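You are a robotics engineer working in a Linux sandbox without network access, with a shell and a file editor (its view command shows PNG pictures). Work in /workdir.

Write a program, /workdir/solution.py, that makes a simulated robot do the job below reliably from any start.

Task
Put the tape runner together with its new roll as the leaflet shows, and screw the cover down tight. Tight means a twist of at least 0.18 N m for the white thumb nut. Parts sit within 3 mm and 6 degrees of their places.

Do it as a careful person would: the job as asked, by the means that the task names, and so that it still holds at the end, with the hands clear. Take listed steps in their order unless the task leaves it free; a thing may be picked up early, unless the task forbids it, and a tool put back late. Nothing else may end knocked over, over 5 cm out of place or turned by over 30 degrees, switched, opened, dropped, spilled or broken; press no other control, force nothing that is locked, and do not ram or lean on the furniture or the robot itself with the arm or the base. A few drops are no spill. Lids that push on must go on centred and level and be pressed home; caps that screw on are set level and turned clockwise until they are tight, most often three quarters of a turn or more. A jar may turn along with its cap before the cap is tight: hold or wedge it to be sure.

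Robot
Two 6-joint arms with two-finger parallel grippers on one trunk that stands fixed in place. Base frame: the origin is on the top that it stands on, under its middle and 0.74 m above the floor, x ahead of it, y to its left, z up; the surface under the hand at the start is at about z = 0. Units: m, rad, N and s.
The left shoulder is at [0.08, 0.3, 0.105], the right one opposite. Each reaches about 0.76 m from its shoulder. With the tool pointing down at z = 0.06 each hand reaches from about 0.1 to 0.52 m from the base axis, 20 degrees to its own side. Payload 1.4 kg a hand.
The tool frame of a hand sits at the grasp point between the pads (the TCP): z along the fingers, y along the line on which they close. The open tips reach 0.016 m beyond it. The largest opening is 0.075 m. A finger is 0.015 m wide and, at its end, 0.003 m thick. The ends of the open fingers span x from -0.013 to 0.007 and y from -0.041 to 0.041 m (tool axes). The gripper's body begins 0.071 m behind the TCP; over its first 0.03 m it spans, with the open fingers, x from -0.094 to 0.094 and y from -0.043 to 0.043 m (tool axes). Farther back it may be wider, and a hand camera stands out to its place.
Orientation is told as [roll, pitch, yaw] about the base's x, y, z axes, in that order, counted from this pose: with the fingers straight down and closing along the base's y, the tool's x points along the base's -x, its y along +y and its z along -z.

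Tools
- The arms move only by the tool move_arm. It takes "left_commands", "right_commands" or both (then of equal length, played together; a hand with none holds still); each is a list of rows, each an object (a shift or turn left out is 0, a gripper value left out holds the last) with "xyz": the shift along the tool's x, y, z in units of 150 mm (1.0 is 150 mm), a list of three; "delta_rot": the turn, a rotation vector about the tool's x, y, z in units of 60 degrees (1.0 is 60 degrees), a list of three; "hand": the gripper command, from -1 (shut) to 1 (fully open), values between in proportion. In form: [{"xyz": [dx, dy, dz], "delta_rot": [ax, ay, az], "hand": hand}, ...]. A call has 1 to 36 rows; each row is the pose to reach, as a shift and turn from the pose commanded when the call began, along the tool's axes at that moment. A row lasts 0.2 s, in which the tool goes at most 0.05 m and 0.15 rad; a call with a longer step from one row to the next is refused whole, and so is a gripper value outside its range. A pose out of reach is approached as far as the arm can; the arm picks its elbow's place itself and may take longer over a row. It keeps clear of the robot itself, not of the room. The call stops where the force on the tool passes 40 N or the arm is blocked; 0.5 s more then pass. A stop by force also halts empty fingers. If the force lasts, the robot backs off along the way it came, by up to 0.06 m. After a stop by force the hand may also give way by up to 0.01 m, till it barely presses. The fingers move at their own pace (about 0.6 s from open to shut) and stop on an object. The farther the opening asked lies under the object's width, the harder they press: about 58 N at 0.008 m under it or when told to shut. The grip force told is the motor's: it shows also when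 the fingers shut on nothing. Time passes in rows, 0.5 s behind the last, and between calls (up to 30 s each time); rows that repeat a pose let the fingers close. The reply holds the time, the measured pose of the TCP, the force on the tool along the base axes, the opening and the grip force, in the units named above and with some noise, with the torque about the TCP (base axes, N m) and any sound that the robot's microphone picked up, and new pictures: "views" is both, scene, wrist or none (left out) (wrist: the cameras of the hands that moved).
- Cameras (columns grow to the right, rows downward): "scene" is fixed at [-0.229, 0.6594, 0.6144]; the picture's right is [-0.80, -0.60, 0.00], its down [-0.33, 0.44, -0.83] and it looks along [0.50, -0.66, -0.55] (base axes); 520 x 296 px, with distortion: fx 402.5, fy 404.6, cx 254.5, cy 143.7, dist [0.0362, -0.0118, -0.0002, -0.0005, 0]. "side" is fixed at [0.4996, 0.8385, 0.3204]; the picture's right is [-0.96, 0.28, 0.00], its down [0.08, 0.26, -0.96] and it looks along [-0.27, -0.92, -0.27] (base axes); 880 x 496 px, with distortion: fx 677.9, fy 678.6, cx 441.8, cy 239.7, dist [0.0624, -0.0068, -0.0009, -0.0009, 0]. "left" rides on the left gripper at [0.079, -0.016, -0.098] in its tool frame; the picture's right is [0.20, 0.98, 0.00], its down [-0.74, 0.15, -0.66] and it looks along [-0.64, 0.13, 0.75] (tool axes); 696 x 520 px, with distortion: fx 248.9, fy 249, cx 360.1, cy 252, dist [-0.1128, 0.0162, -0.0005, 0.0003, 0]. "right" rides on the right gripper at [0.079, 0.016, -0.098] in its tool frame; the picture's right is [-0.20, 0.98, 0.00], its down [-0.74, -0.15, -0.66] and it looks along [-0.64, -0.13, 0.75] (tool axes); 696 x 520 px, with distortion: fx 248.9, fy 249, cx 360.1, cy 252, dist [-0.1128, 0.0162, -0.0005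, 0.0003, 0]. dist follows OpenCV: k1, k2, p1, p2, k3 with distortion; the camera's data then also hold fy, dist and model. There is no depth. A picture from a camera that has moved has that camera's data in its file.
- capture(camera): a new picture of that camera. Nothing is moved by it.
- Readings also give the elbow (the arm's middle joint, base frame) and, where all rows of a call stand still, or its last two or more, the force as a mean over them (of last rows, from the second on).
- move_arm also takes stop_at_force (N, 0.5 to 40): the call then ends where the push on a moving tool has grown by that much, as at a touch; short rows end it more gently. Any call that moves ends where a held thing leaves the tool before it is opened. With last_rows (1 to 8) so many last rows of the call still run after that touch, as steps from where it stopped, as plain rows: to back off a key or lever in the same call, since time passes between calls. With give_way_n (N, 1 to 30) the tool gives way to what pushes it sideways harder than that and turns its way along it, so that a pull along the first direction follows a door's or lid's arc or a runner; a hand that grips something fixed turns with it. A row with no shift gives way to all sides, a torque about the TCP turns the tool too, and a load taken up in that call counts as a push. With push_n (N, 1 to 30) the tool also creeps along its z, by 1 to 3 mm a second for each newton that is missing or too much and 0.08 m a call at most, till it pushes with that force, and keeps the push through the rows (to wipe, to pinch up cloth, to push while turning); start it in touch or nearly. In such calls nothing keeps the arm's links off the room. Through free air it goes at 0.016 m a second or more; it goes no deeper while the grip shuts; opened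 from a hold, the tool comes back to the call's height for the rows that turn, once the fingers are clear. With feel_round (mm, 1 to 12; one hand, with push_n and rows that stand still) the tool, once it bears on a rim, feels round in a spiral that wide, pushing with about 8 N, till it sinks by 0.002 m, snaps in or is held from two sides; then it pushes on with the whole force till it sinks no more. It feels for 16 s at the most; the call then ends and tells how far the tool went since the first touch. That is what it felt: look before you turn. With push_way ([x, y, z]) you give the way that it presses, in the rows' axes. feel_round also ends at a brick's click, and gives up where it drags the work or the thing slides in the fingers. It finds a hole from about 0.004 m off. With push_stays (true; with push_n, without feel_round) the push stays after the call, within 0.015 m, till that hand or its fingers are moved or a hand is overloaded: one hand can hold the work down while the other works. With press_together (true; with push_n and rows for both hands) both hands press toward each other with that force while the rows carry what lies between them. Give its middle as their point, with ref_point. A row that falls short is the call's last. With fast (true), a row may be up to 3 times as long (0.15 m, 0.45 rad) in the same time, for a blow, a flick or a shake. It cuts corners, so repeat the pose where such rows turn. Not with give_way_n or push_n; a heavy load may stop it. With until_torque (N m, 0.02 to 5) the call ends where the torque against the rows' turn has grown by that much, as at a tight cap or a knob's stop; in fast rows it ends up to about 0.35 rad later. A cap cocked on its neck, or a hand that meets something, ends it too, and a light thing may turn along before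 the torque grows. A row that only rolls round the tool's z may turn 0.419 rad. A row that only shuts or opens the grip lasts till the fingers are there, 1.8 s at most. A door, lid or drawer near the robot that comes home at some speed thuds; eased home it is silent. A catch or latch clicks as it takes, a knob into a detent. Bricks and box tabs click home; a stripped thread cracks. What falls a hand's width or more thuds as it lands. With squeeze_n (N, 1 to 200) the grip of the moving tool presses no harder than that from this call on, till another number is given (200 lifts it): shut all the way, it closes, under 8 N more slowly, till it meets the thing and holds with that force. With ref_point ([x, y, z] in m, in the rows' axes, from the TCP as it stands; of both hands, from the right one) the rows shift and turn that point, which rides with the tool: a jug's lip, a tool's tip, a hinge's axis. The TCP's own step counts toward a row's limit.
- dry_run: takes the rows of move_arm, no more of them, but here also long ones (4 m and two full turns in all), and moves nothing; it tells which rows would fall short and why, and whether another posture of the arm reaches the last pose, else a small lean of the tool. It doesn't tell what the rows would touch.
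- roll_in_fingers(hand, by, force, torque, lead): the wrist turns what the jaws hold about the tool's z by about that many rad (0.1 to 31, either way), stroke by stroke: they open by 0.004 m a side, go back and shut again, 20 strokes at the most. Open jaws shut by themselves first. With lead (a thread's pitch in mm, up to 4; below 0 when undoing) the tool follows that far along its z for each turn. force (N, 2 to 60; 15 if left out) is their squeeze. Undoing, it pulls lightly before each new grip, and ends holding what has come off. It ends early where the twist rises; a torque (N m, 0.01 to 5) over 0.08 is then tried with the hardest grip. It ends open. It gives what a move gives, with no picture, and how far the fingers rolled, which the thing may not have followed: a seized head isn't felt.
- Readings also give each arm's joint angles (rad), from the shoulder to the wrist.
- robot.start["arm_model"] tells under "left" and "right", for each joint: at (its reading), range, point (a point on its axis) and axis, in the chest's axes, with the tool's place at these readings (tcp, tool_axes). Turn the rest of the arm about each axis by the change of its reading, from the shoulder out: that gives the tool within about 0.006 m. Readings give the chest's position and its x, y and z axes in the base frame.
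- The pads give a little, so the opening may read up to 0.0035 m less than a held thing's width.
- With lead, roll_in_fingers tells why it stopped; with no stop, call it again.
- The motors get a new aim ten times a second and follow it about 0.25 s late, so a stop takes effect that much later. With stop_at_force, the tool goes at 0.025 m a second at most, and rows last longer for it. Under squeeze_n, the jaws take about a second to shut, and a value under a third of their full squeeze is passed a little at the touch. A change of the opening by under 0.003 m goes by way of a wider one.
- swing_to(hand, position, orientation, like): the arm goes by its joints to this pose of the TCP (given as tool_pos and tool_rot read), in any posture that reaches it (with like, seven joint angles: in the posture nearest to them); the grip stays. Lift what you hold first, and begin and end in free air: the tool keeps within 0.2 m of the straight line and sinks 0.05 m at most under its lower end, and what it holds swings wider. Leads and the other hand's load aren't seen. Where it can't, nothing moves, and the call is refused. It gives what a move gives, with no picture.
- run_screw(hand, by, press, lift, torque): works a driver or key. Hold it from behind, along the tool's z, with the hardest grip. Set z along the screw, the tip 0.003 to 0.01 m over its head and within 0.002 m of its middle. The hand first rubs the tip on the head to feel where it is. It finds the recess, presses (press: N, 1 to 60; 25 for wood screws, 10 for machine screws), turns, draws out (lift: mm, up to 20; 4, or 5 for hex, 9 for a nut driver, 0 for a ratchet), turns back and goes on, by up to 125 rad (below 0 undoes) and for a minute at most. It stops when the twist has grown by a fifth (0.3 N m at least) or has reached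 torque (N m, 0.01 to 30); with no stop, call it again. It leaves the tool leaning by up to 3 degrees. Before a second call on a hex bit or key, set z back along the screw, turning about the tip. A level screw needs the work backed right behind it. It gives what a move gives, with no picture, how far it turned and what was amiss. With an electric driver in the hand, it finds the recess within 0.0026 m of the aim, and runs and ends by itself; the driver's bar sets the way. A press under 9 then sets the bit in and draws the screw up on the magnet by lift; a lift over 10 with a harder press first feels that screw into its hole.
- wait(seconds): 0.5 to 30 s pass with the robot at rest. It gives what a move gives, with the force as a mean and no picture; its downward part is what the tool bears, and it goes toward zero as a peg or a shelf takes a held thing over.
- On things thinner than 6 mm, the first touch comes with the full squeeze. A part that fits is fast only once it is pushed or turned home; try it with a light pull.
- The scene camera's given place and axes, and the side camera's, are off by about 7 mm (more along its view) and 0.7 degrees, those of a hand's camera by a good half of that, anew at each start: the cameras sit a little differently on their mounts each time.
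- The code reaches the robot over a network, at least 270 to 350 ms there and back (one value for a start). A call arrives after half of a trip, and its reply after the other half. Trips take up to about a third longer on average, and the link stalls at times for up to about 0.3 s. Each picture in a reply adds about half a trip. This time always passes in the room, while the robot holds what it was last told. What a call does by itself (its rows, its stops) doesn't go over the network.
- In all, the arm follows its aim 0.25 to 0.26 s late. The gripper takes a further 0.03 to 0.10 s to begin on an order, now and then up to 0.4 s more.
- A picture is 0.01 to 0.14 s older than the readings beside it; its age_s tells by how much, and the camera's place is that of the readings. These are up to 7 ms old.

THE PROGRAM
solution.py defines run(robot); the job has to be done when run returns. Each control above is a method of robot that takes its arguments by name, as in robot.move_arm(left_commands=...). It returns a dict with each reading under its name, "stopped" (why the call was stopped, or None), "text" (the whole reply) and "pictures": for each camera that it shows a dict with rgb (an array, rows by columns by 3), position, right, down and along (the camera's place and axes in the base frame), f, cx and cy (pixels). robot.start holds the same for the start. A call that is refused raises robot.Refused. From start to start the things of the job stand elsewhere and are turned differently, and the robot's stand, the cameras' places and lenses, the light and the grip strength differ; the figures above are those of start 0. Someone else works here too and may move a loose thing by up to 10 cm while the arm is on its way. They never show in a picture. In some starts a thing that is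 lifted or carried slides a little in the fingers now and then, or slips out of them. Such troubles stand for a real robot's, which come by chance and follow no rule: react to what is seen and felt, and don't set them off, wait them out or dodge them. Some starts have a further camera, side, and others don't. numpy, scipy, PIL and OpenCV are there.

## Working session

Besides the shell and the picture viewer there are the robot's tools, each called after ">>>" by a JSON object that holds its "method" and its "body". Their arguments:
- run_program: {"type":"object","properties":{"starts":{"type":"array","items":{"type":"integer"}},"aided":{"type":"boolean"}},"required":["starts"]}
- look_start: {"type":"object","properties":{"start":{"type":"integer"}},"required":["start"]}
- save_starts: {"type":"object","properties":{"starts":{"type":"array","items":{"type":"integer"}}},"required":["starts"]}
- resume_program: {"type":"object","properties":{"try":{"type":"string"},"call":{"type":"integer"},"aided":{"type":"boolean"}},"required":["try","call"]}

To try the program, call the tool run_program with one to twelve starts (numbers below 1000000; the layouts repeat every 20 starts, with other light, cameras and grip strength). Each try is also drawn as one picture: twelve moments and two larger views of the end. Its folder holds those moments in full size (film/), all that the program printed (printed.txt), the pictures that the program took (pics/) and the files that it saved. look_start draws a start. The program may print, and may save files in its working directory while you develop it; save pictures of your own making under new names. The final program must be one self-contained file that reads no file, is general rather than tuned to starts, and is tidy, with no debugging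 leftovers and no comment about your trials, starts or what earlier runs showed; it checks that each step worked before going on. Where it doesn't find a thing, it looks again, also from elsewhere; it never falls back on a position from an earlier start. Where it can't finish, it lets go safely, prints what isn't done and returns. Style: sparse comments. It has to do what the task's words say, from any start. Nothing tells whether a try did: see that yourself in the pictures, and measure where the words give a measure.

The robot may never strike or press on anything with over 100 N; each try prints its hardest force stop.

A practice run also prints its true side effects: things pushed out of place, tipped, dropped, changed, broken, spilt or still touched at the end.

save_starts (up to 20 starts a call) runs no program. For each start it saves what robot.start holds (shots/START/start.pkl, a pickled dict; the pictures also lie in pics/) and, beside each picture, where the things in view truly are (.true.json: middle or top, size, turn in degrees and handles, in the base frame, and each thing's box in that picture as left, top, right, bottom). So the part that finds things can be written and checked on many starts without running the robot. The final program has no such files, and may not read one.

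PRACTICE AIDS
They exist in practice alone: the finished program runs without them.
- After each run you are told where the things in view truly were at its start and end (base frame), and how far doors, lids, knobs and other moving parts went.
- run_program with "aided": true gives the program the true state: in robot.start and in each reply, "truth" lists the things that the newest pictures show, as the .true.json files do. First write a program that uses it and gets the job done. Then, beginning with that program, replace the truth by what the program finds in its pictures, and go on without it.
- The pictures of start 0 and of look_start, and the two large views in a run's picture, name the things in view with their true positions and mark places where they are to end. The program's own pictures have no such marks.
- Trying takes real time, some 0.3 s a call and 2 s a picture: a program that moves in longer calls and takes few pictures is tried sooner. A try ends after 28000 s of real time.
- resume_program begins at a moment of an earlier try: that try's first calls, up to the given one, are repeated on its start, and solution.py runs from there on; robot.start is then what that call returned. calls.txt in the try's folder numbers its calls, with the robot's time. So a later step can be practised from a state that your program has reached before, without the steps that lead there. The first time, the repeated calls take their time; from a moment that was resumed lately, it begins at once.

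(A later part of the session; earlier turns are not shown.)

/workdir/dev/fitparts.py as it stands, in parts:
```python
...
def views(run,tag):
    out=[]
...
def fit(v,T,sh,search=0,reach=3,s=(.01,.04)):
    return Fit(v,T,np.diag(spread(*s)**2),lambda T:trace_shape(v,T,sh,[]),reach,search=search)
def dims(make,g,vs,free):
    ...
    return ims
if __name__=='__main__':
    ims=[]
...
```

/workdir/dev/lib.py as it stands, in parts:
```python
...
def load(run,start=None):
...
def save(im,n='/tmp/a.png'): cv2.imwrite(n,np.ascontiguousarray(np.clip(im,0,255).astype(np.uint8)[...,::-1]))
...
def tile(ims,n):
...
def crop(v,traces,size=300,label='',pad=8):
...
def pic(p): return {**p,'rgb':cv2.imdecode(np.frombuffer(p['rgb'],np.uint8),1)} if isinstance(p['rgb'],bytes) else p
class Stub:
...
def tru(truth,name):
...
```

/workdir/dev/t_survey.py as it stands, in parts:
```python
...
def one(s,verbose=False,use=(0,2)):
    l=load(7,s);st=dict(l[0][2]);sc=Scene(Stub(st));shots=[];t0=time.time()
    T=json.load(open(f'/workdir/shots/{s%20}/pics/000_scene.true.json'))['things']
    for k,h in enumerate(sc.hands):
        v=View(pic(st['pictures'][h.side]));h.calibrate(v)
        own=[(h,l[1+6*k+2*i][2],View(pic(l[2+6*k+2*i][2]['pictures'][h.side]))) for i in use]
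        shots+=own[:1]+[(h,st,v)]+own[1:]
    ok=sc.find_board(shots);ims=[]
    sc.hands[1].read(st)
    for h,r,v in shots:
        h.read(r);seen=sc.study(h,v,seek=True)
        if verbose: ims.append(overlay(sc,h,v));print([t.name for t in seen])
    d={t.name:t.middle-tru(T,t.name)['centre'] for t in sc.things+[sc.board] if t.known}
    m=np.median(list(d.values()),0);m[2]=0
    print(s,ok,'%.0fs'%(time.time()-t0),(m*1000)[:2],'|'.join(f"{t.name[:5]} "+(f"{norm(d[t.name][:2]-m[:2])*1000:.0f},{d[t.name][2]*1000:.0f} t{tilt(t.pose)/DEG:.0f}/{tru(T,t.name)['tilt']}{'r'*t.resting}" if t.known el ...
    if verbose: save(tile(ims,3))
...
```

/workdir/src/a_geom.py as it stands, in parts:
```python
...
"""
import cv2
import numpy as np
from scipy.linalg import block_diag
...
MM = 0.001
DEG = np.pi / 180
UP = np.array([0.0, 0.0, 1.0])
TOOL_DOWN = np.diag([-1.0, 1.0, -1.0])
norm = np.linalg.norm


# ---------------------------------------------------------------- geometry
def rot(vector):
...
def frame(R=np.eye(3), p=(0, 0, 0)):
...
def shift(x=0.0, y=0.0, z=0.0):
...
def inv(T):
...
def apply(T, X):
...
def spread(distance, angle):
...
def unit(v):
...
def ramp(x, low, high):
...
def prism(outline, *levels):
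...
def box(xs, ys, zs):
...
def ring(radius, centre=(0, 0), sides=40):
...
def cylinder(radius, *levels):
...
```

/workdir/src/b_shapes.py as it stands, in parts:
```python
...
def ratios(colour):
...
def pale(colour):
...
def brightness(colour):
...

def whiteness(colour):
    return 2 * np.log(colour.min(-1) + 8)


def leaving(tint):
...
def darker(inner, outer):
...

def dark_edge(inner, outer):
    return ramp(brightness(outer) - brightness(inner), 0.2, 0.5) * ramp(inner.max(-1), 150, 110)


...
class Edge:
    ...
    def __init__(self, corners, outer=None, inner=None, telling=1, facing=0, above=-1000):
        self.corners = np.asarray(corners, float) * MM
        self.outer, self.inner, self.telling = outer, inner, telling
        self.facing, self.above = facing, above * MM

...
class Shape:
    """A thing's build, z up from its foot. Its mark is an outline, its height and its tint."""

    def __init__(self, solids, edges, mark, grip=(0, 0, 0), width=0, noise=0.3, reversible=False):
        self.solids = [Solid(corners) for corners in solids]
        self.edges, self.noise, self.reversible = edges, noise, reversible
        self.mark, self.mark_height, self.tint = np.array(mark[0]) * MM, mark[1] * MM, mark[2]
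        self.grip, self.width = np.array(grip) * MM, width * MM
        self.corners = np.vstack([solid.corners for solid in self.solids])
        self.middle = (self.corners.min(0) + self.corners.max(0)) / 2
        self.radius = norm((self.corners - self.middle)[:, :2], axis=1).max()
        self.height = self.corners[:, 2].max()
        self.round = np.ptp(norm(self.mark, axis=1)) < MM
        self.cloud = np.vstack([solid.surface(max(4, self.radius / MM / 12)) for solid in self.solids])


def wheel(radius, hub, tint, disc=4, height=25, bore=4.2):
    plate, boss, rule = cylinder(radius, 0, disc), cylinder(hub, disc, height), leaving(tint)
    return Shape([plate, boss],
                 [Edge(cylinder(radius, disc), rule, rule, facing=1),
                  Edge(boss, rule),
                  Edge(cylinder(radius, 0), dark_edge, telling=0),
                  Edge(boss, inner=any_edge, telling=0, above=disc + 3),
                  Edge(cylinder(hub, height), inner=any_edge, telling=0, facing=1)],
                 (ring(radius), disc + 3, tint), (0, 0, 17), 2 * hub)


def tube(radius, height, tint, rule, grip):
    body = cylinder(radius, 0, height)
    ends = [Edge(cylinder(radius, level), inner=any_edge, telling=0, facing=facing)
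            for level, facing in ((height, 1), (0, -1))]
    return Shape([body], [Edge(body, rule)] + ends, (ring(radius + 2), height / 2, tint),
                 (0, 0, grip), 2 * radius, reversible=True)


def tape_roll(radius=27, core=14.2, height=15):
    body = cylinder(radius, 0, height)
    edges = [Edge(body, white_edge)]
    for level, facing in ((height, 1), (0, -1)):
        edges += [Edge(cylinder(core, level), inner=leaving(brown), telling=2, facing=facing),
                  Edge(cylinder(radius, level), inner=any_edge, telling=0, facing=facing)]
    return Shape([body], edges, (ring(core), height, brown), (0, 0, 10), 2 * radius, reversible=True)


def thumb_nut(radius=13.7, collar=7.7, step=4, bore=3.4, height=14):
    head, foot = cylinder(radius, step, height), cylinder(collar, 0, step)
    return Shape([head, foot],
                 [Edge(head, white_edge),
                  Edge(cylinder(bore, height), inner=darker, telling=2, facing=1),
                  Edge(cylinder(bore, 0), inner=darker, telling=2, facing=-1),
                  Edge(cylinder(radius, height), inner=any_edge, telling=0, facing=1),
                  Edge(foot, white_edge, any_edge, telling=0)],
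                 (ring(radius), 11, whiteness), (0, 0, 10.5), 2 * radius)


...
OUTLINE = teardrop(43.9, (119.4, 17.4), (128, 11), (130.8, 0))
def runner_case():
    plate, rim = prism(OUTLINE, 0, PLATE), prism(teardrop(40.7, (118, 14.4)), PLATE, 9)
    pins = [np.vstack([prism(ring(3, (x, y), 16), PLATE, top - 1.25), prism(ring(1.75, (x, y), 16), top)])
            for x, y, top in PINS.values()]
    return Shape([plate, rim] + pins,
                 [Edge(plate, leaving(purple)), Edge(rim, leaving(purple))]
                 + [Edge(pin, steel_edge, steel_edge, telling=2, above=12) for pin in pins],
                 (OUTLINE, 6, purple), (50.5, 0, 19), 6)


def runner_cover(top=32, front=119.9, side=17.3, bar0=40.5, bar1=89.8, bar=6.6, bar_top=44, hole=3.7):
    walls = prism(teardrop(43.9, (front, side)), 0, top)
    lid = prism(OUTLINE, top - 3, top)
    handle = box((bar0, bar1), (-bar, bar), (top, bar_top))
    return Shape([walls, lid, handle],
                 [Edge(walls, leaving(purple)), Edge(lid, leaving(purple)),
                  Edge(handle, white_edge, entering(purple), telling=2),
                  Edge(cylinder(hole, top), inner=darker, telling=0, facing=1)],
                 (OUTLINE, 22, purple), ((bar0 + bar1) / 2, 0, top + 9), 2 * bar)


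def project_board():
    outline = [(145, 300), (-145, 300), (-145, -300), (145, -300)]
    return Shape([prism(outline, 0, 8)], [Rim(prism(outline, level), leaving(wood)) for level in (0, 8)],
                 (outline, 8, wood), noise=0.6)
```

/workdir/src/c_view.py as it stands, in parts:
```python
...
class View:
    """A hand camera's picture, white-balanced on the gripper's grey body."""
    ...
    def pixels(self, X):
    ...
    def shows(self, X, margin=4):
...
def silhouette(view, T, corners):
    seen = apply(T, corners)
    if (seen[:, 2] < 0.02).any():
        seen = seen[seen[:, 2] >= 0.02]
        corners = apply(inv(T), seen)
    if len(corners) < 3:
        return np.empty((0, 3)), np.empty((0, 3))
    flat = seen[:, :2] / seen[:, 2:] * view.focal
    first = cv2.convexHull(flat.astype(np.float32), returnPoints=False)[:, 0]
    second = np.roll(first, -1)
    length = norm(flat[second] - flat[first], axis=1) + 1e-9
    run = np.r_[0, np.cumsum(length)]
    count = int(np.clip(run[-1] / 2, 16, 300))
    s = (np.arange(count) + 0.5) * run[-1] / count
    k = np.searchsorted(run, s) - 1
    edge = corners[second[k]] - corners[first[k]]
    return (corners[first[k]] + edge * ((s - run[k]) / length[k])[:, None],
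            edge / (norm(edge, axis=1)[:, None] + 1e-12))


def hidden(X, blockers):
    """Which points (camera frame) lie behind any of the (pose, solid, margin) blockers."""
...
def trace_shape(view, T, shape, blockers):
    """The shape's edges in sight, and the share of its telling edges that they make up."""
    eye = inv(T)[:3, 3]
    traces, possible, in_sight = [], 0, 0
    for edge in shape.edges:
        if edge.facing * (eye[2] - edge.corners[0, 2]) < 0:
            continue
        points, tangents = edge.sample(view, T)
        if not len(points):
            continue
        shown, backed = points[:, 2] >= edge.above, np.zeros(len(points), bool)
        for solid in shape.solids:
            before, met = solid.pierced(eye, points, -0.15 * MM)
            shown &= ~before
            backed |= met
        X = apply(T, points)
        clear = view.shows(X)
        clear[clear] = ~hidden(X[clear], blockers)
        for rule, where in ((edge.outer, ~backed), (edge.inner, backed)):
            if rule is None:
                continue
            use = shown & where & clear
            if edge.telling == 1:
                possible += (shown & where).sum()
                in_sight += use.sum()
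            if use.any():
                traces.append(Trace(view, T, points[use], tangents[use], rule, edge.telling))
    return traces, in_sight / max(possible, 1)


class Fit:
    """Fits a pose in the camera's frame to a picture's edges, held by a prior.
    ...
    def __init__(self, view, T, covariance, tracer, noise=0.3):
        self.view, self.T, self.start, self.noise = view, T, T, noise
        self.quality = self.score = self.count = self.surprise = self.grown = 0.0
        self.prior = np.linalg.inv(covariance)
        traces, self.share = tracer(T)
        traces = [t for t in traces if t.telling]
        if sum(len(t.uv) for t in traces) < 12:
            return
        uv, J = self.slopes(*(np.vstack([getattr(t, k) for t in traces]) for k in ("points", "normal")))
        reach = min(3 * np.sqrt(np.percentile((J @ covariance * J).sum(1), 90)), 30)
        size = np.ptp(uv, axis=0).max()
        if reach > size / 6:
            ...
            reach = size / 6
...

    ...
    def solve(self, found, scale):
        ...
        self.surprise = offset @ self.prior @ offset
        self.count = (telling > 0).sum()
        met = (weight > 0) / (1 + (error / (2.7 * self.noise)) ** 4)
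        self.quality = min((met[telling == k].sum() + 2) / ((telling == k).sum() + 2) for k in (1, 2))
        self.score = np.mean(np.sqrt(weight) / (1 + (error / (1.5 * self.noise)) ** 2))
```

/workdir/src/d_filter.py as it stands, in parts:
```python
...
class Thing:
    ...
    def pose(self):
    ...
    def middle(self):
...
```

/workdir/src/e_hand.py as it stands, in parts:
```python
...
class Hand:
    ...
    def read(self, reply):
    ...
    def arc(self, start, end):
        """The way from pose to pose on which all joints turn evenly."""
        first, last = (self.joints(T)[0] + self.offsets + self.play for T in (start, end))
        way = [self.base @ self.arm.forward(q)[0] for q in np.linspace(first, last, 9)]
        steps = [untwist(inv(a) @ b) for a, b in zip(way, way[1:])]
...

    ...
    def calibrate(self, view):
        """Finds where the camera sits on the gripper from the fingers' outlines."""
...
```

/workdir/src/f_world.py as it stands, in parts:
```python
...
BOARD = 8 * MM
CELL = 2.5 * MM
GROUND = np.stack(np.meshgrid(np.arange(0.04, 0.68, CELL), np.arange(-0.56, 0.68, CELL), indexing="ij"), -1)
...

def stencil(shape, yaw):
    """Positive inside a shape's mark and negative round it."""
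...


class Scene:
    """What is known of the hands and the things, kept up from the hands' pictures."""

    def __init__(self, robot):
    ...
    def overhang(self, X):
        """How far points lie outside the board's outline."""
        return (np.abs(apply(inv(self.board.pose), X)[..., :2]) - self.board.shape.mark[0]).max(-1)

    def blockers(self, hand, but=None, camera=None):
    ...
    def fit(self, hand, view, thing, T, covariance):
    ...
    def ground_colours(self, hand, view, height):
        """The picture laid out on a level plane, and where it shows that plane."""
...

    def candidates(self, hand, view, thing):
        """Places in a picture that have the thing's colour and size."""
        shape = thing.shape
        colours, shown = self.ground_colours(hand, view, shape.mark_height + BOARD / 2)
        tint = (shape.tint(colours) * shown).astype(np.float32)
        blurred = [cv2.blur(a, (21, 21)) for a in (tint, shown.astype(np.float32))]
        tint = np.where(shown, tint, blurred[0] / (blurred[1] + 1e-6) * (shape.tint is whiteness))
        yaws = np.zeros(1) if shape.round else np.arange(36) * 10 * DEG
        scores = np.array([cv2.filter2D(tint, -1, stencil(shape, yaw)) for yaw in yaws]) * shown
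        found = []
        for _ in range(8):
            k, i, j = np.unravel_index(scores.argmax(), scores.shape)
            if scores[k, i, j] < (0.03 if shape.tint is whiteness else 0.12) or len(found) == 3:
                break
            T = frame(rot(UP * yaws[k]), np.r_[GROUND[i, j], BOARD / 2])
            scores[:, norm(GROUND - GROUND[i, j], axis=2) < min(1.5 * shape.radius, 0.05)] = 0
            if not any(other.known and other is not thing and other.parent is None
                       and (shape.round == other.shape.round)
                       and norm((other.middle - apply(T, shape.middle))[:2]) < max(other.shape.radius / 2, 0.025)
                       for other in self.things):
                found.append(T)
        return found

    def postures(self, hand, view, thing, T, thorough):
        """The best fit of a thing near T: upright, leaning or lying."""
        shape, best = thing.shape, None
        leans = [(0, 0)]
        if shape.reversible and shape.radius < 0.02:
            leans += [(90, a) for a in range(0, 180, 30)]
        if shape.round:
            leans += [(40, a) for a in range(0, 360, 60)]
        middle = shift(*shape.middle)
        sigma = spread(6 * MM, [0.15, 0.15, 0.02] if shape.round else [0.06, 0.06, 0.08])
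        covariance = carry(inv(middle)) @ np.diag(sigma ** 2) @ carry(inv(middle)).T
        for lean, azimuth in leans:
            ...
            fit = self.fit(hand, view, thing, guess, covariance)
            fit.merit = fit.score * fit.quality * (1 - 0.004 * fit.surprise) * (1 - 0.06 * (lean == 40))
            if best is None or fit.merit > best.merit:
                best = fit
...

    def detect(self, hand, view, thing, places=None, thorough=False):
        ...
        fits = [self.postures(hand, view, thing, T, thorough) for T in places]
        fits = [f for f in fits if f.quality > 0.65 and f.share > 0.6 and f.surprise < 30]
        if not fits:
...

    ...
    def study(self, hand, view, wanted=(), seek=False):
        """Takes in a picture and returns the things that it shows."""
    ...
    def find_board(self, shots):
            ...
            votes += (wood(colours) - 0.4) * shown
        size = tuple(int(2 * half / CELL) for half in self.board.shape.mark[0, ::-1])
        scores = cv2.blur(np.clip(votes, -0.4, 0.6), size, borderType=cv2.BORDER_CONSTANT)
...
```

```bash
cd /workdir/dev; cat > t_det.py <<'E'
from lib import *
import sys,json,time
def scenes(starts=(24,29,35,31,34,27,28,21,36,33,20,26),use=(0,2)):
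  for s in starts:
    l=load(7,s);st=dict(l[0][2]);sc=Scene(Stub(st));shots=[]
    T=json.load(open(f'/workdir/shots/{s%20}/pics/000_scene.true.json'))['things']
    for k,h in enumerate(sc.hands):
        v=View(pic(st['pictures'][h.side]));h.calibrate(v)
        own=[(h,l[1+6*k+2*i][2],View(pic(l[2+6*k+2*i][2]['pictures'][h.side]))) for i in use]
        shots+=own[:1]+[(h,st,v)]+own[1:]
    sc.find_board(shots);sc.hands[1].read(st)
    for i,(h,r,v) in enumerate(shots):
        h.read(r);sc.study(h,v);yield s,i,sc,h,v,T
if __name__=='__main__':
  name=sys.argv[1];ims=[];good=[];bad=[]
  for s,i,sc,h,v,T in scenes():
    t=[t for t in sc.things if t.name==name][0];c=np.array(tru(T,name)['centre']);C=h.pose@h.mount
    X=apply(inv(C),c[None]);vis=v.shows(X,15)[0] and not hidden(X,sc.blockers(h))[0] and norm(X)<.42
    hit=False
    for P in sc.candidates(h,v,t):
        f=sc.postures(h,v,t,P,False);d=norm(apply(C@f.T,t.shape.middle)-c);ok=d<.02
        tr=trace_shape(v,f.T,t.shape,sc.blockers(h))[0]
        if not tr: continue
        im=crop(v,tr,160,f'{s}.{i} q{f.quality:.2f} m{f.merit:.2f} s{f.share:.1f}')
        passed=f.quality>.65 and f.share>.6 and f.surprise<30
        if ok: hit=True;good.append((passed,f.merit,im))
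        elif passed: bad.append((f.merit,im))
    if vis and not hit:
        u=v.pixels(X)[0];r=t.shape.radius/norm(X)*250*1.5
        im=cv2.resize(cv2.getRectSubPix(np.clip(v.image,0,255).astype(np.uint8),(int(2*r),int(2*r)),tuple(u)),(160,160))[::-1,::-1].copy();cv2.putText(im,f'{s}.{i} miss',(2,12),0,.45,(255,0,0));good.append((False,0,im))
  print(name,'true',len(good),'passed',sum(g[0] for g in good),np.sort([round(g[1],2) for g in good]),'false',np.sort([round(b[0],2) for b in bad]))
  good.sort(key=lambda g:g[:2]);bad.sort(key=lambda b:-b[0])
  save(tile([g[2] for g in good[:20]]+[b[1] for b in bad[:20]],10),f'/tmp/{name[:3]}.png')
E
export OMP_NUM_THREADS=1; (python t_det.py 'thumb nut'; python t_det.py 'nose roller'; python t_det.py 'small wheel') & (python t_det.py 'cover';python t_det.py 'tape roll'; python t_det.py case); wait
```

```text
thumb nut true 28 passed 13 [0.   0.   0.   0.   0.   0.   0.   0.   0.   0.   0.   0.   0.   0.
 0.47 0.49 0.51 0.54 0.56 0.56 0.58 0.6  0.61 0.63 0.64 0.64 0.71 0.72] false [0.19 0.19 0.24 0.26 0.26 0.27 0.28 0.28 0.29 0.29 0.31 0.36 0.38 0.39
 0.4  0.41 0.5  0.52 0.53]
cover true 48 passed 12 [0.   0.   0.   0.   0.   0.   0.   0.   0.   0.   0.   0.   0.   0.
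 0.   0.01 0.01 0.02 0.02 0.02 0.03 0.06 0.07 0.08 0.21 0.23 0.24 0.27
 0.28 0.34 0.37 0.43 0.45 0.46 0.46 0.46 0.47 0.48 0.49 0.52 0.52 0.52
 0.55 0.56 0.58 0.58 0.62 0.64] false []
tape roll true 32 passed 19 [0.   0.3  0.41 0.41 0.42 0.42 0.43 0.43 0.46 0.46 0.46 0.48 0.48 0.49
 0.5  0.5  0.51 0.51 0.54 0.56 0.61 0.61 0.62 0.63 0.64 0.67 0.67 0.67
 0.69 0.73 0.77 0.77] false [0.46]
nose roller true 49 passed 42 [0.37 0.49 0.52 0.53 0.54 0.6  0.61 0.63 0.65 0.66 0.67 0.73 0.73 0.73
 0.75 0.75 0.76 0.77 0.77 0.78 0.78 0.78 0.79 0.8  0.8  0.8  0.8  0.8
 0.81 0.81 0.82 0.82 0.82 0.82 0.82 0.83 0.83 0.83 0.84 0.84 0.85 0.86
 0.86 0.86 0.86 0.87 0.88 0.9  0.92] false [0.24 0.26 0.27 0.27 0.29 0.32 0.35]
small wheel true 37 passed 28 [0.   0.11 0.27 0.29 0.3  0.33 0.4  0.44 0.48 0.54 0.55 0.55 0.56 0.56
 0.57 0.57 0.59 0.6  0.6  0.6  0.62 0.63 0.64 0.64 0.65 0.68 0.68 0.69
 0.69 0.7  0.7  0.7  0.71 0.72 0.75 0.76 0.77] false [0.45 0.75]
case true 71 passed 31 [0.   0.01 0.01 0.01 0.01 0.01 0.01 0.02 0.02 0.02 0.02 0.03 0.03 0.03
 0.04 0.04 0.04 0.05 0.05 0.05 0.05 0.05 0.06 0.08 0.08 0.08 0.13 0.16
 0.19 0.24 0.25 0.26 0.27 0.35 0.36 0.36 0.38 0.38 0.39 0.39 0.4  0.42
 0.42 0.43 0.43 0.43 0.44 0.44 0.45 0.46 0.46 0.48 0.48 0.48 0.48 0.49
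 0.51 0.53 0.54 0.55 0.56 0.57 0.58 0.58 0.58 0.59 0.59 0.59 0.61 0.61
 0.66] false []
```

View /tmp/thu.png

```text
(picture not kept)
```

View /tmp/tap.png

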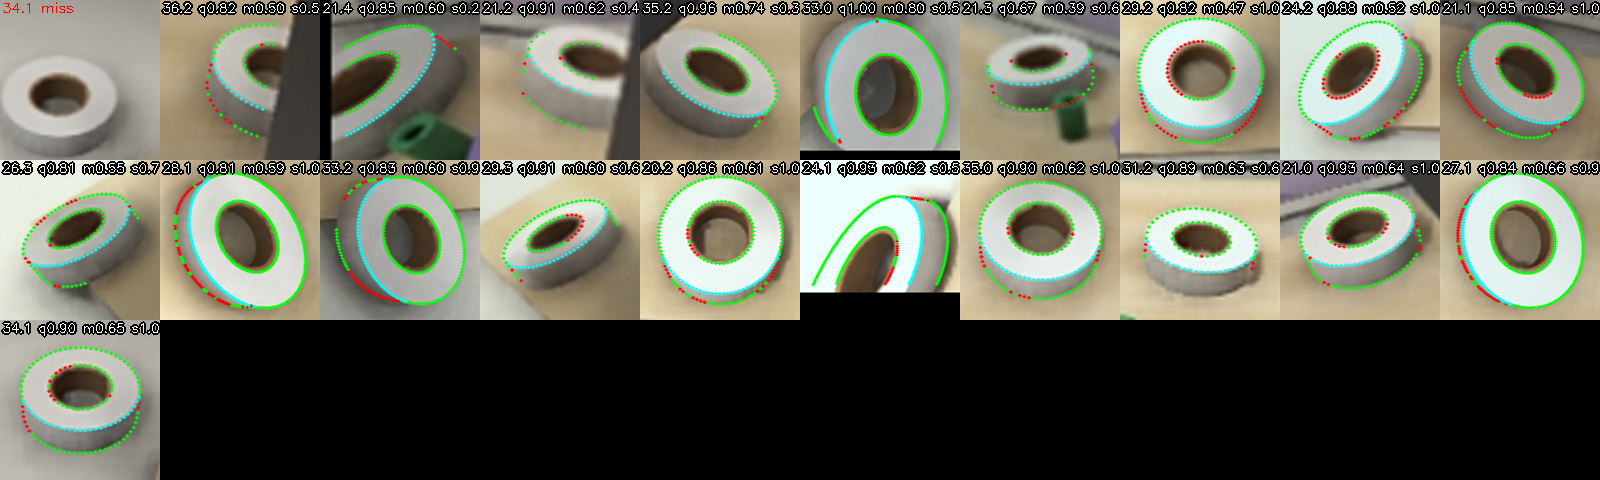

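View /tmp/cov.png

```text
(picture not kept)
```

```bash
cd /workdir; python - <<'E'
s=open('/workdir/src/f_world.py').read()
i=s.index('def stencil');j=s.index('class Scene')
s=s[:i]+'''def stencil(mark, yaw, slant):
    """Positive where a mark, seen at a slant, covers its mid plane, and negative round that."""
    mark = mark @ rot(UP * yaw).T
    outline = (mark[:, :2] + np.outer(mark[:, 2] - mark[:, 2].mean(), slant)) / CELL
    half = int(np.abs(outline).max()) + 6
    corners = cv2.convexHull(np.round((outline[:, ::-1] + half) * 16).astype(np.int32))
    inside = cv2.fillConvexPoly(np.zeros((2 * half + 1,) * 2, np.float32), corners, 1, shift=4)
    band = cv2.dilate(inside, cv2.getStructuringElement(cv2.MORPH_ELLIPSE, (9, 9))) - inside
    return inside / inside.sum() - band / band.sum()


'''+s[j:]
i=s.index('    def candidates');j=s.index('    def postures')
s=s[:i]+'''    def candidates(self, hand, view, thing):
        """Poses at which a picture has the thing's mark."""
        shape, eye = thing.shape, (hand.pose @ hand.mount)[:3, 3]
        height = shape.mark[:, 2].mean() + BOARD / 2
        colours, shown = self.ground_colours(hand, view, height)
        tint = ((shape.tint(colours) - 0.5 * (not shape.round)) * shown).astype(np.float32)
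        scores = cv2.filter2D(tint, -1, stencil(cylinder(min(shape.mark[0, 0], 0.03) if shape.round else 0.035, 0),
                                                0, (0, 0))) * shown
        if not shape.round:
            scores = cv2.blur(tint, (25, 25)) + 0.5 * cv2.blur(shown.astype(np.float32), (25, 25))
        for other in self.things:
            if other.known and other is not thing and other.shape.round == shape.round and other.parent is None:
                scores[norm(GROUND - other.middle[:2], axis=2) < max(other.shape.radius * 0.7, 0.015)] = 0
        found = []
        while len(found) < 3 and scores.max() > 0.08:
            place = GROUND[np.unravel_index(scores.argmax(), scores.shape)]
            near = norm(GROUND - place, axis=2) < 1.5 * shape.radius
            scores[near] = 0
            if shape.round:
                found.append(shift(*place, BOARD / 2))
                continue
            slant, matches = (place - eye[:2]) / (eye[2] - height), []
            for yaw in np.arange(36) * 10 * DEG:
                match = cv2.filter2D(tint, -1, stencil(shape.mark, yaw, slant)) * near
                place = GROUND[np.unravel_index(match.argmax(), match.shape)]
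                matches.append((match.max(), yaw, frame(rot(UP * yaw), np.r_[place, BOARD / 2])))
            best = max(matches, key=first)
            flipped = max((m for m in matches if np.cos(m[1] - best[1]) < 0), key=first)
            found += [best[2], flipped[2]]
        return found

'''+s[j:]
s=s.replace('''        scores = cv2.filter2D(tint, -1, stencil(cylinder(min(shape.mark[0, 0], 0.03) if shape.round else 0.035, 0),
                                                0, (0, 0))) * shown
        if not shape.round:
            scores = cv2.blur(tint, (25, 25)) + 0.5 * cv2.blur(shown.astype(np.float32), (25, 25))
''','''        if shape.round:
            scores = cv2.filter2D(tint, -1, stencil(shape.mark, 0, (0, 0))) * shown
        else:
            scores = cv2.blur(tint, (25, 25))
''')
s=s.replace("- self.board.shape.mark[0]).max","- self.board.shape.mark[0, :2]).max").replace("self.board.shape.mark[0, ::-1]","self.board.shape.mark[0, 1::-1]")
s=s.replace("if f.quality > 0.65 and f.share > 0.6 and f.surprise < 30]","if f.quality > 0.65 and f.share > 0.5 and f.surprise < 30\n                and f.groups == thing.shape.groups]")
s=s.replace("fit.merit = fit.score * fit.quality * (1 - 0.004 * fit.surprise) * (1 - 0.06 * (lean == 40))","fit.merit = fit.score * fit.quality * (1 - 0.004 * fit.surprise) * (1 - 0.06 * (lean == 40))\n            fit.merit *= fit.groups / shape.groups")
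open('/workdir/src/f_world.py','w').write(s)

s=open('/workdir/src/c_view.py').read()
s=s.replace("        if edge.facing * (eye[2] - edge.corners[0, 2]) < 0:\n","        if edge.facing and edge.facing * unit(eye - edge.corners.mean(0))[2] < 0.2:\n")
s=s.replace("self.quality = self.score = self.count = self.surprise = self.grown = 0.0","self.quality = self.score = self.count = self.groups = self.surprise = self.grown = 0.0")
s=s.replace("        self.count = (telling > 0).sum()\n","        self.count, self.groups = (telling > 0).sum(), sum((telling == k).sum() > 7 for k in (1, 2))\n")
open('/workdir/src/c_view.py','w').write(s)

s=open('/workdir/src/a_geom.py').read()
s=s.replace("norm = np.linalg.norm\n","norm = np.linalg.norm\nfirst = itemgetter(0)\n").replace("import cv2\n","from operator import itemgetter\n\nimport cv2\n")
open('/workdir/src/a_geom.py','w').write(s)
s=open('/workdir/src/c_view.py').read()
s=s.replace("    first = cv2.convexHull","    begin = cv2.convexHull").replace("second = np.roll(first, -1)","end = np.roll(begin, -1)").replace("flat[second] - flat[first]","flat[end] - flat[begin]").replace("corners[second[k]]","corners[end[k]]").replace("corners[first[k]]","corners[begin[k]]")
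open('/workdir/src/c_view.py','w').write(s)
s=open('/workdir/src/e_hand.py').read()
s=s.replace("first, last = (self","begin, last = (self").replace("np.linspace(first, last","np.linspace(begin, last")
open('/workdir/src/e_hand.py','w').write(s)

s=open('/workdir/src/b_shapes.py').read()
s=s.replace('''def whiteness(colour):
    return 2 * np.log(colour.min(-1) + 8)
''','''def pierced_white(image):
    """Small dark spots on a pale ground."""
    ground = cv2.morphologyEx(image, cv2.MORPH_CLOSE, np.ones((5, 5)))
    return pale(ground) * ramp(ground.min(-1), 50, 80) * ramp(brightness(ground) - brightness(image), 0.1, 0.6)
''')
s=s.replace('''def dark_edge(''','''def browner(inner, outer):
    return darker(inner, outer) * ramp(ratios(outer)[1] - ratios(inner)[1], 0.02, 0.1)


def dark_edge(''')
s=s.replace("inner=leaving(brown)","inner=browner")
s=s.replace("Its mark is an outline, its height and its tint.","It is sought by its mark, a part of it with that tint.")
s=s.replace("def __init__(self, solids, edges, mark, grip","def __init__(self, solids, edges, mark, tint, grip")
s=s.replace("        self.mark, self.mark_height, self.tint = np.array(mark[0]) * MM, mark[1] * MM, mark[2]\n","        self.mark, self.tint, self.groups = mark * MM, tint, max(edge.telling for edge in edges)\n")
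s=s.replace("np.ptp(norm(self.mark, axis=1)) < MM","norm(self.middle[:2]) < MM and self.radius < 0.1")
s=s.replace("(ring(radius), disc + 3, tint)","cylinder(radius, disc + 3), tint").replace("(ring(radius + 2), height / 2, tint)","cylinder(radius + 2, height / 2), tint")
s=s.replace("(ring(core), height, brown)","cylinder(core, height), brown").replace("(ring(radius), 11, whiteness)","cylinder(bore, height), pierced_white")
s=s.replace("(OUTLINE, 6, purple)","prism(OUTLINE, 0, 6), purple").replace("(OUTLINE, 22, purple)","prism(OUTLINE, 0, top), purple").replace("(outline, 8, wood)","prism(outline, 8), wood")
open('/workdir/src/b_shapes.py','w').write(s)
E
cd dev; sed -i 's/passed=f.quality>.65 and f.share>.6 and f.surprise<30/passed=f.quality>.65 and f.share>.5 and f.surprise<30 and f.groups==t.shape.groups/' t_det.py
python - <<'E'
s=open('t_det.py').read()
s=s.replace("    hit=False\n","    hit=False;mine=[]\n").replace("if ok: hit=True;good.append((passed,f.merit,im))","if ok: hit=True;mine.append((passed,f.merit,im))").replace("    if vis and not hit:","    if mine: good.append(max(mine,key=lambda g:g[:2]))\n    if vis and not hit:")
open('t_det.py','w').write(s)
s=open('fitparts.py').read()
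s=s.replace("return Fit(v,T,np.diag(spread(*s)**2),lambda T:trace_shape(v,T,sh,[]),reach,search=search)","return Fit(v,T,np.diag(spread(*((.012,.04) if search or reach>10 else (.001,.01)))**2),lambda T:trace_shape(v,T,sh,[]))")
i=s.index("if __name__")
s=s[:i]+'''if __name__=='__main__':
    ims=[]
    ims+=dims(tape_roll,dict(radius=27,core=14.2,height=15),views(6,'new tape'),['core','height'])
    ims+=dims(runner_cover,dict(top=32,front=119.9,side=17.3,bar0=40.5,bar1=89.8,bar=6.6,bar_top=44,hole=3.7),views(4,'cover')+views(6,'cover'),['top','front','side','bar0','bar1','bar','bar_top','hole'])
    save(tile(ims,4))
'''
s=s.replace("],280,","],400,")
open('fitparts.py','w').write(s)
E
export OMP_NUM_THREADS=1; python fitparts.py
```

```text
{'radius': 27.0, 'core': 14.4, 'height': 14.75}
{'top': 31.2, 'front': 119.83, 'side': 17.31, 'bar0': 40.25, 'bar1': 89.74, 'bar': 6.46, 'bar_top': 43.39, 'hole': 3.65}
```

View /tmp/a.png

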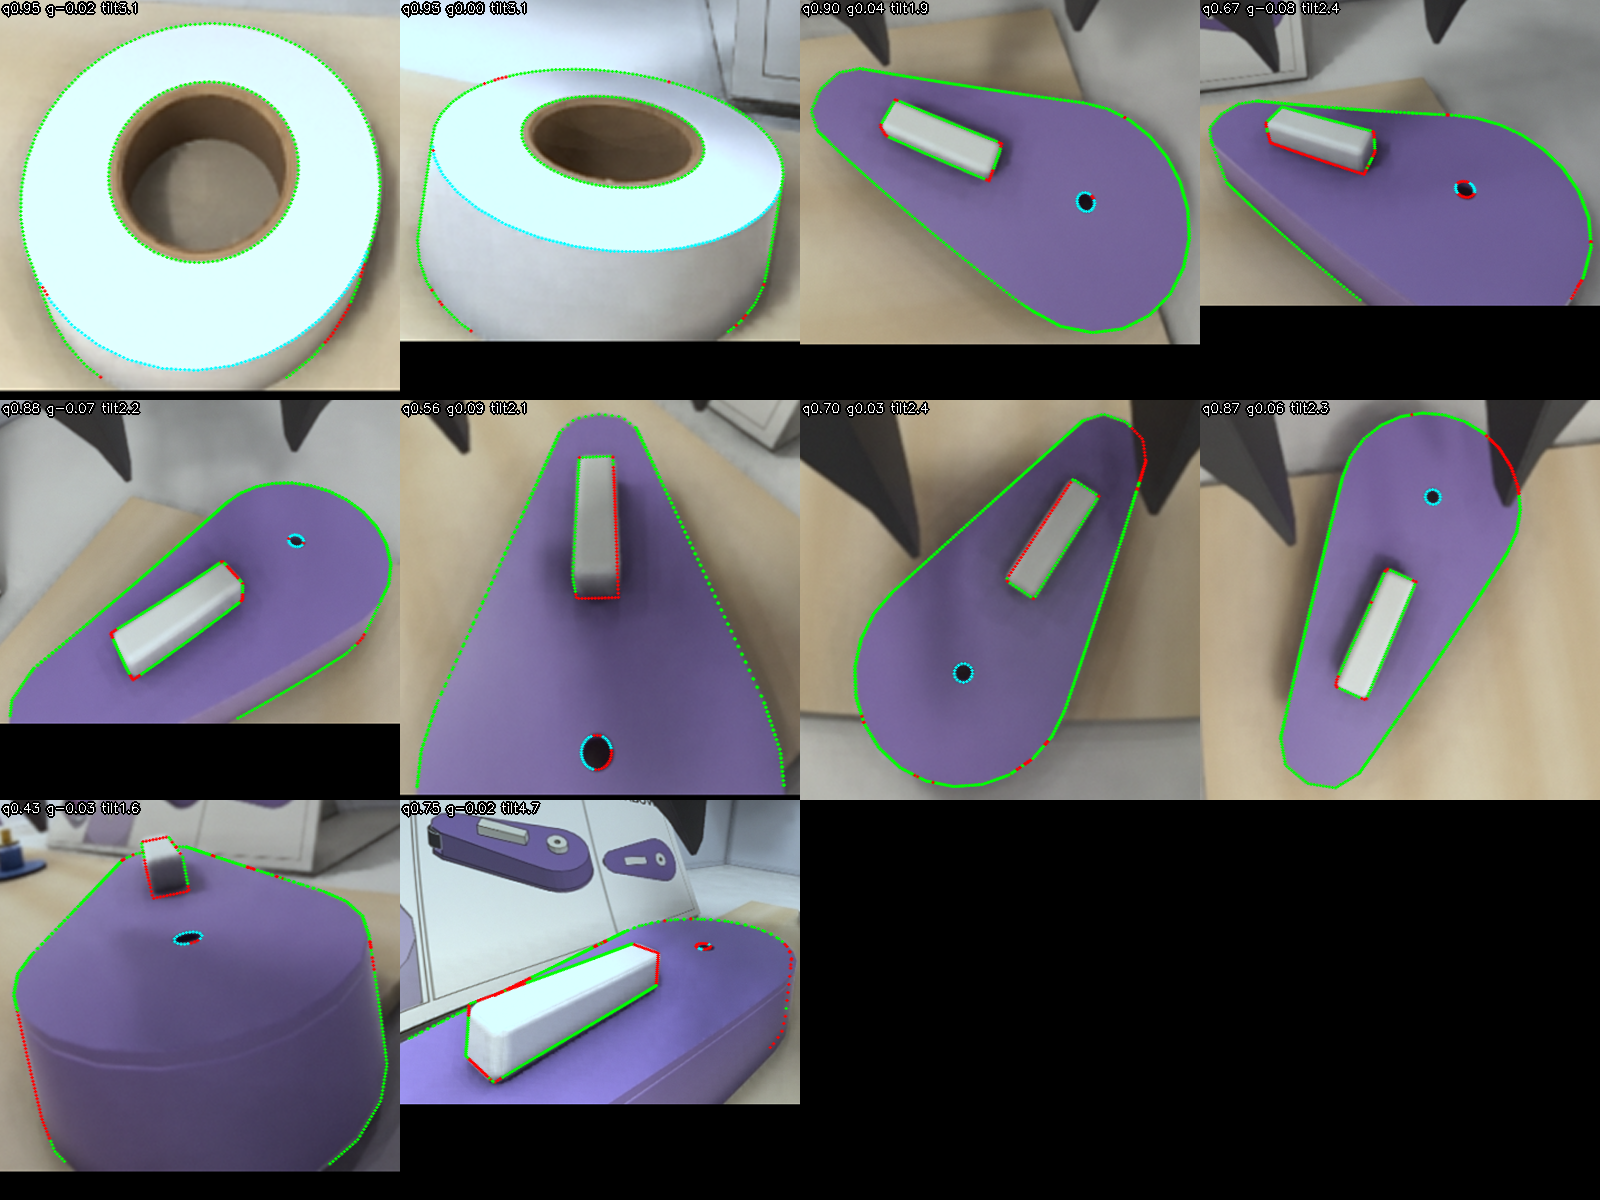

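```bash
cd /workdir; python - <<'E'
s=open('/workdir/src/b_shapes.py').read()
s=s.replace("core=14.2","core=14.4")
s=s.replace("def runner_cover(top=32, front=119.9, side=17.3, bar0=40.5, bar1=89.8, bar=6.6, bar_top=44, hole=3.7):","def runner_cover(top=31, front=119.8, side=17.3, bar0=40, bar1=90, bar=7, bar_top=45, hole=3.65, soft=2.0):")
s=s.replace('''    handle = box((bar0, bar1), (-bar, bar), (top, bar_top))
''','''    ball = [soft * unit(v) for v in box(*[(-1, 0, 1)] * 3)]
    core = box((bar0 + soft, bar1 - soft), (soft - bar, bar - soft), (top + soft, bar_top - soft))
    handle = (core[:, None] + ball).reshape(-1, 3)
''')
open('/workdir/src/b_shapes.py','w').write(s)
s=open('/workdir/src/a_geom.py').read()
s=s.replace('''        self.corners = np.asarray(corners, float) * MM
        hull = ConvexHull(self.corners)
''','''        self.corners = np.asarray(corners, float)[ConvexHull(corners).vertices] * MM
        hull = ConvexHull(self.corners)
''')
open('/workdir/src/a_geom.py','w').write(s)
s=open('/workdir/src/c_view.py').read()
s=s.replace('''        self.quality = min((met[telling == k].sum() + 2) / ((telling == k).sum() + 2) for k in (1, 2))
''','''        shares = [(met[telling == k].sum() + 2) / ((telling == k).sum() + 2) for k in (1, 2)]
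        self.quality = min(shares[0], 1.4 * shares[1])
''')
open('/workdir/src/c_view.py','w').write(s)
s=open('/workdir/dev/fitparts.py').read()
s=s.replace("dict(top=32,front=119.9,side=17.3,bar0=40.5,bar1=89.8,bar=6.6,bar_top=44,hole=3.7)","dict(top=31,front=119.9,side=17.3,bar0=40,bar1=90,bar=7,bar_top=45,hole=3.7,soft=2)").replace("'bar_top','hole']","'bar_top','hole','soft']")
open('/workdir/dev/fitparts.py','w').write(s)
E
cd dev; export OMP_NUM_THREADS=1; python fitparts.py;  (python t_det.py 'thumb nut';python t_det.py 'tape roll'; python t_det.py 'small wheel') & (python t_det.py 'cover'; python t_det.py case); wait; python -c "
from lib import *
save(np.vstack([cv2.imread(f'/tmp/{n}.png')[...,::-1][a] for n,a in (('thu',slice(0,480)),('cov',slice(0,320)),('cas',slice(0,320)),('sma',slice(0,160)))]))"
```

```text
{'radius': 27.0, 'core': 14.4, 'height': 14.75}
{'top': 31.15, 'front': 119.31, 'side': 17.45, 'bar0': 39.9, 'bar1': 90.26, 'bar': 7.03, 'bar_top': 45.04, 'hole': 3.69, 'soft': 3.01}
thumb nut true 29 passed 18 [0.   0.   0.   0.   0.   0.   0.   0.   0.   0.   0.   0.46 0.51 0.51
 0.52 0.56 0.56 0.58 0.58 0.6  0.61 0.61 0.62 0.62 0.63 0.68 0.7  0.7
 0.71] false [0.19 0.19 0.23 0.25]
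cover true 42 passed 27 [0.02 0.05 0.23 0.26 0.28 0.28 0.33 0.37 0.39 0.4  0.43 0.43 0.47 0.5
 0.5  0.51 0.51 0.52 0.54 0.57 0.57 0.57 0.57 0.57 0.58 0.59 0.59 0.6
 0.6  0.61 0.61 0.61 0.61 0.61 0.65 0.66 0.66 0.66 0.67 0.68 0.74 0.74] false []
tape roll true 32 passed 26 [0.   0.39 0.47 0.5  0.52 0.54 0.55 0.59 0.6  0.6  0.6  0.61 0.62 0.62
 0.62 0.63 0.64 0.66 0.66 0.68 0.68 0.69 0.69 0.7  0.71 0.72 0.73 0.74
 0.74 0.76 0.78 0.8 ] false [0.65]
small wheel true 35 passed 26 [0.   0.   0.11 0.27 0.29 0.3  0.33 0.44 0.48 0.48 0.55 0.55 0.56 0.56
 0.57 0.57 0.59 0.6  0.6  0.6  0.62 0.63 0.64 0.68 0.68 0.69 0.69 0.7
 0.7  0.7  0.71 0.72 0.75 0.76 0.77] false [0.45 0.75]
case true 48 passed 39 [0.   0.23 0.24 0.31 0.34 0.37 0.39 0.4  0.41 0.42 0.42 0.43 0.43 0.45
 0.46 0.46 0.46 0.47 0.47 0.48 0.49 0.49 0.5  0.5  0.51 0.51 0.51 0.52
 0.52 0.53 0.54 0.56 0.59 0.59 0.59 0.6  0.6  0.6  0.6  0.61 0.61 0.63
 0.64 0.65 0.65 0.65 0.72 0.73] false [0.27]
```

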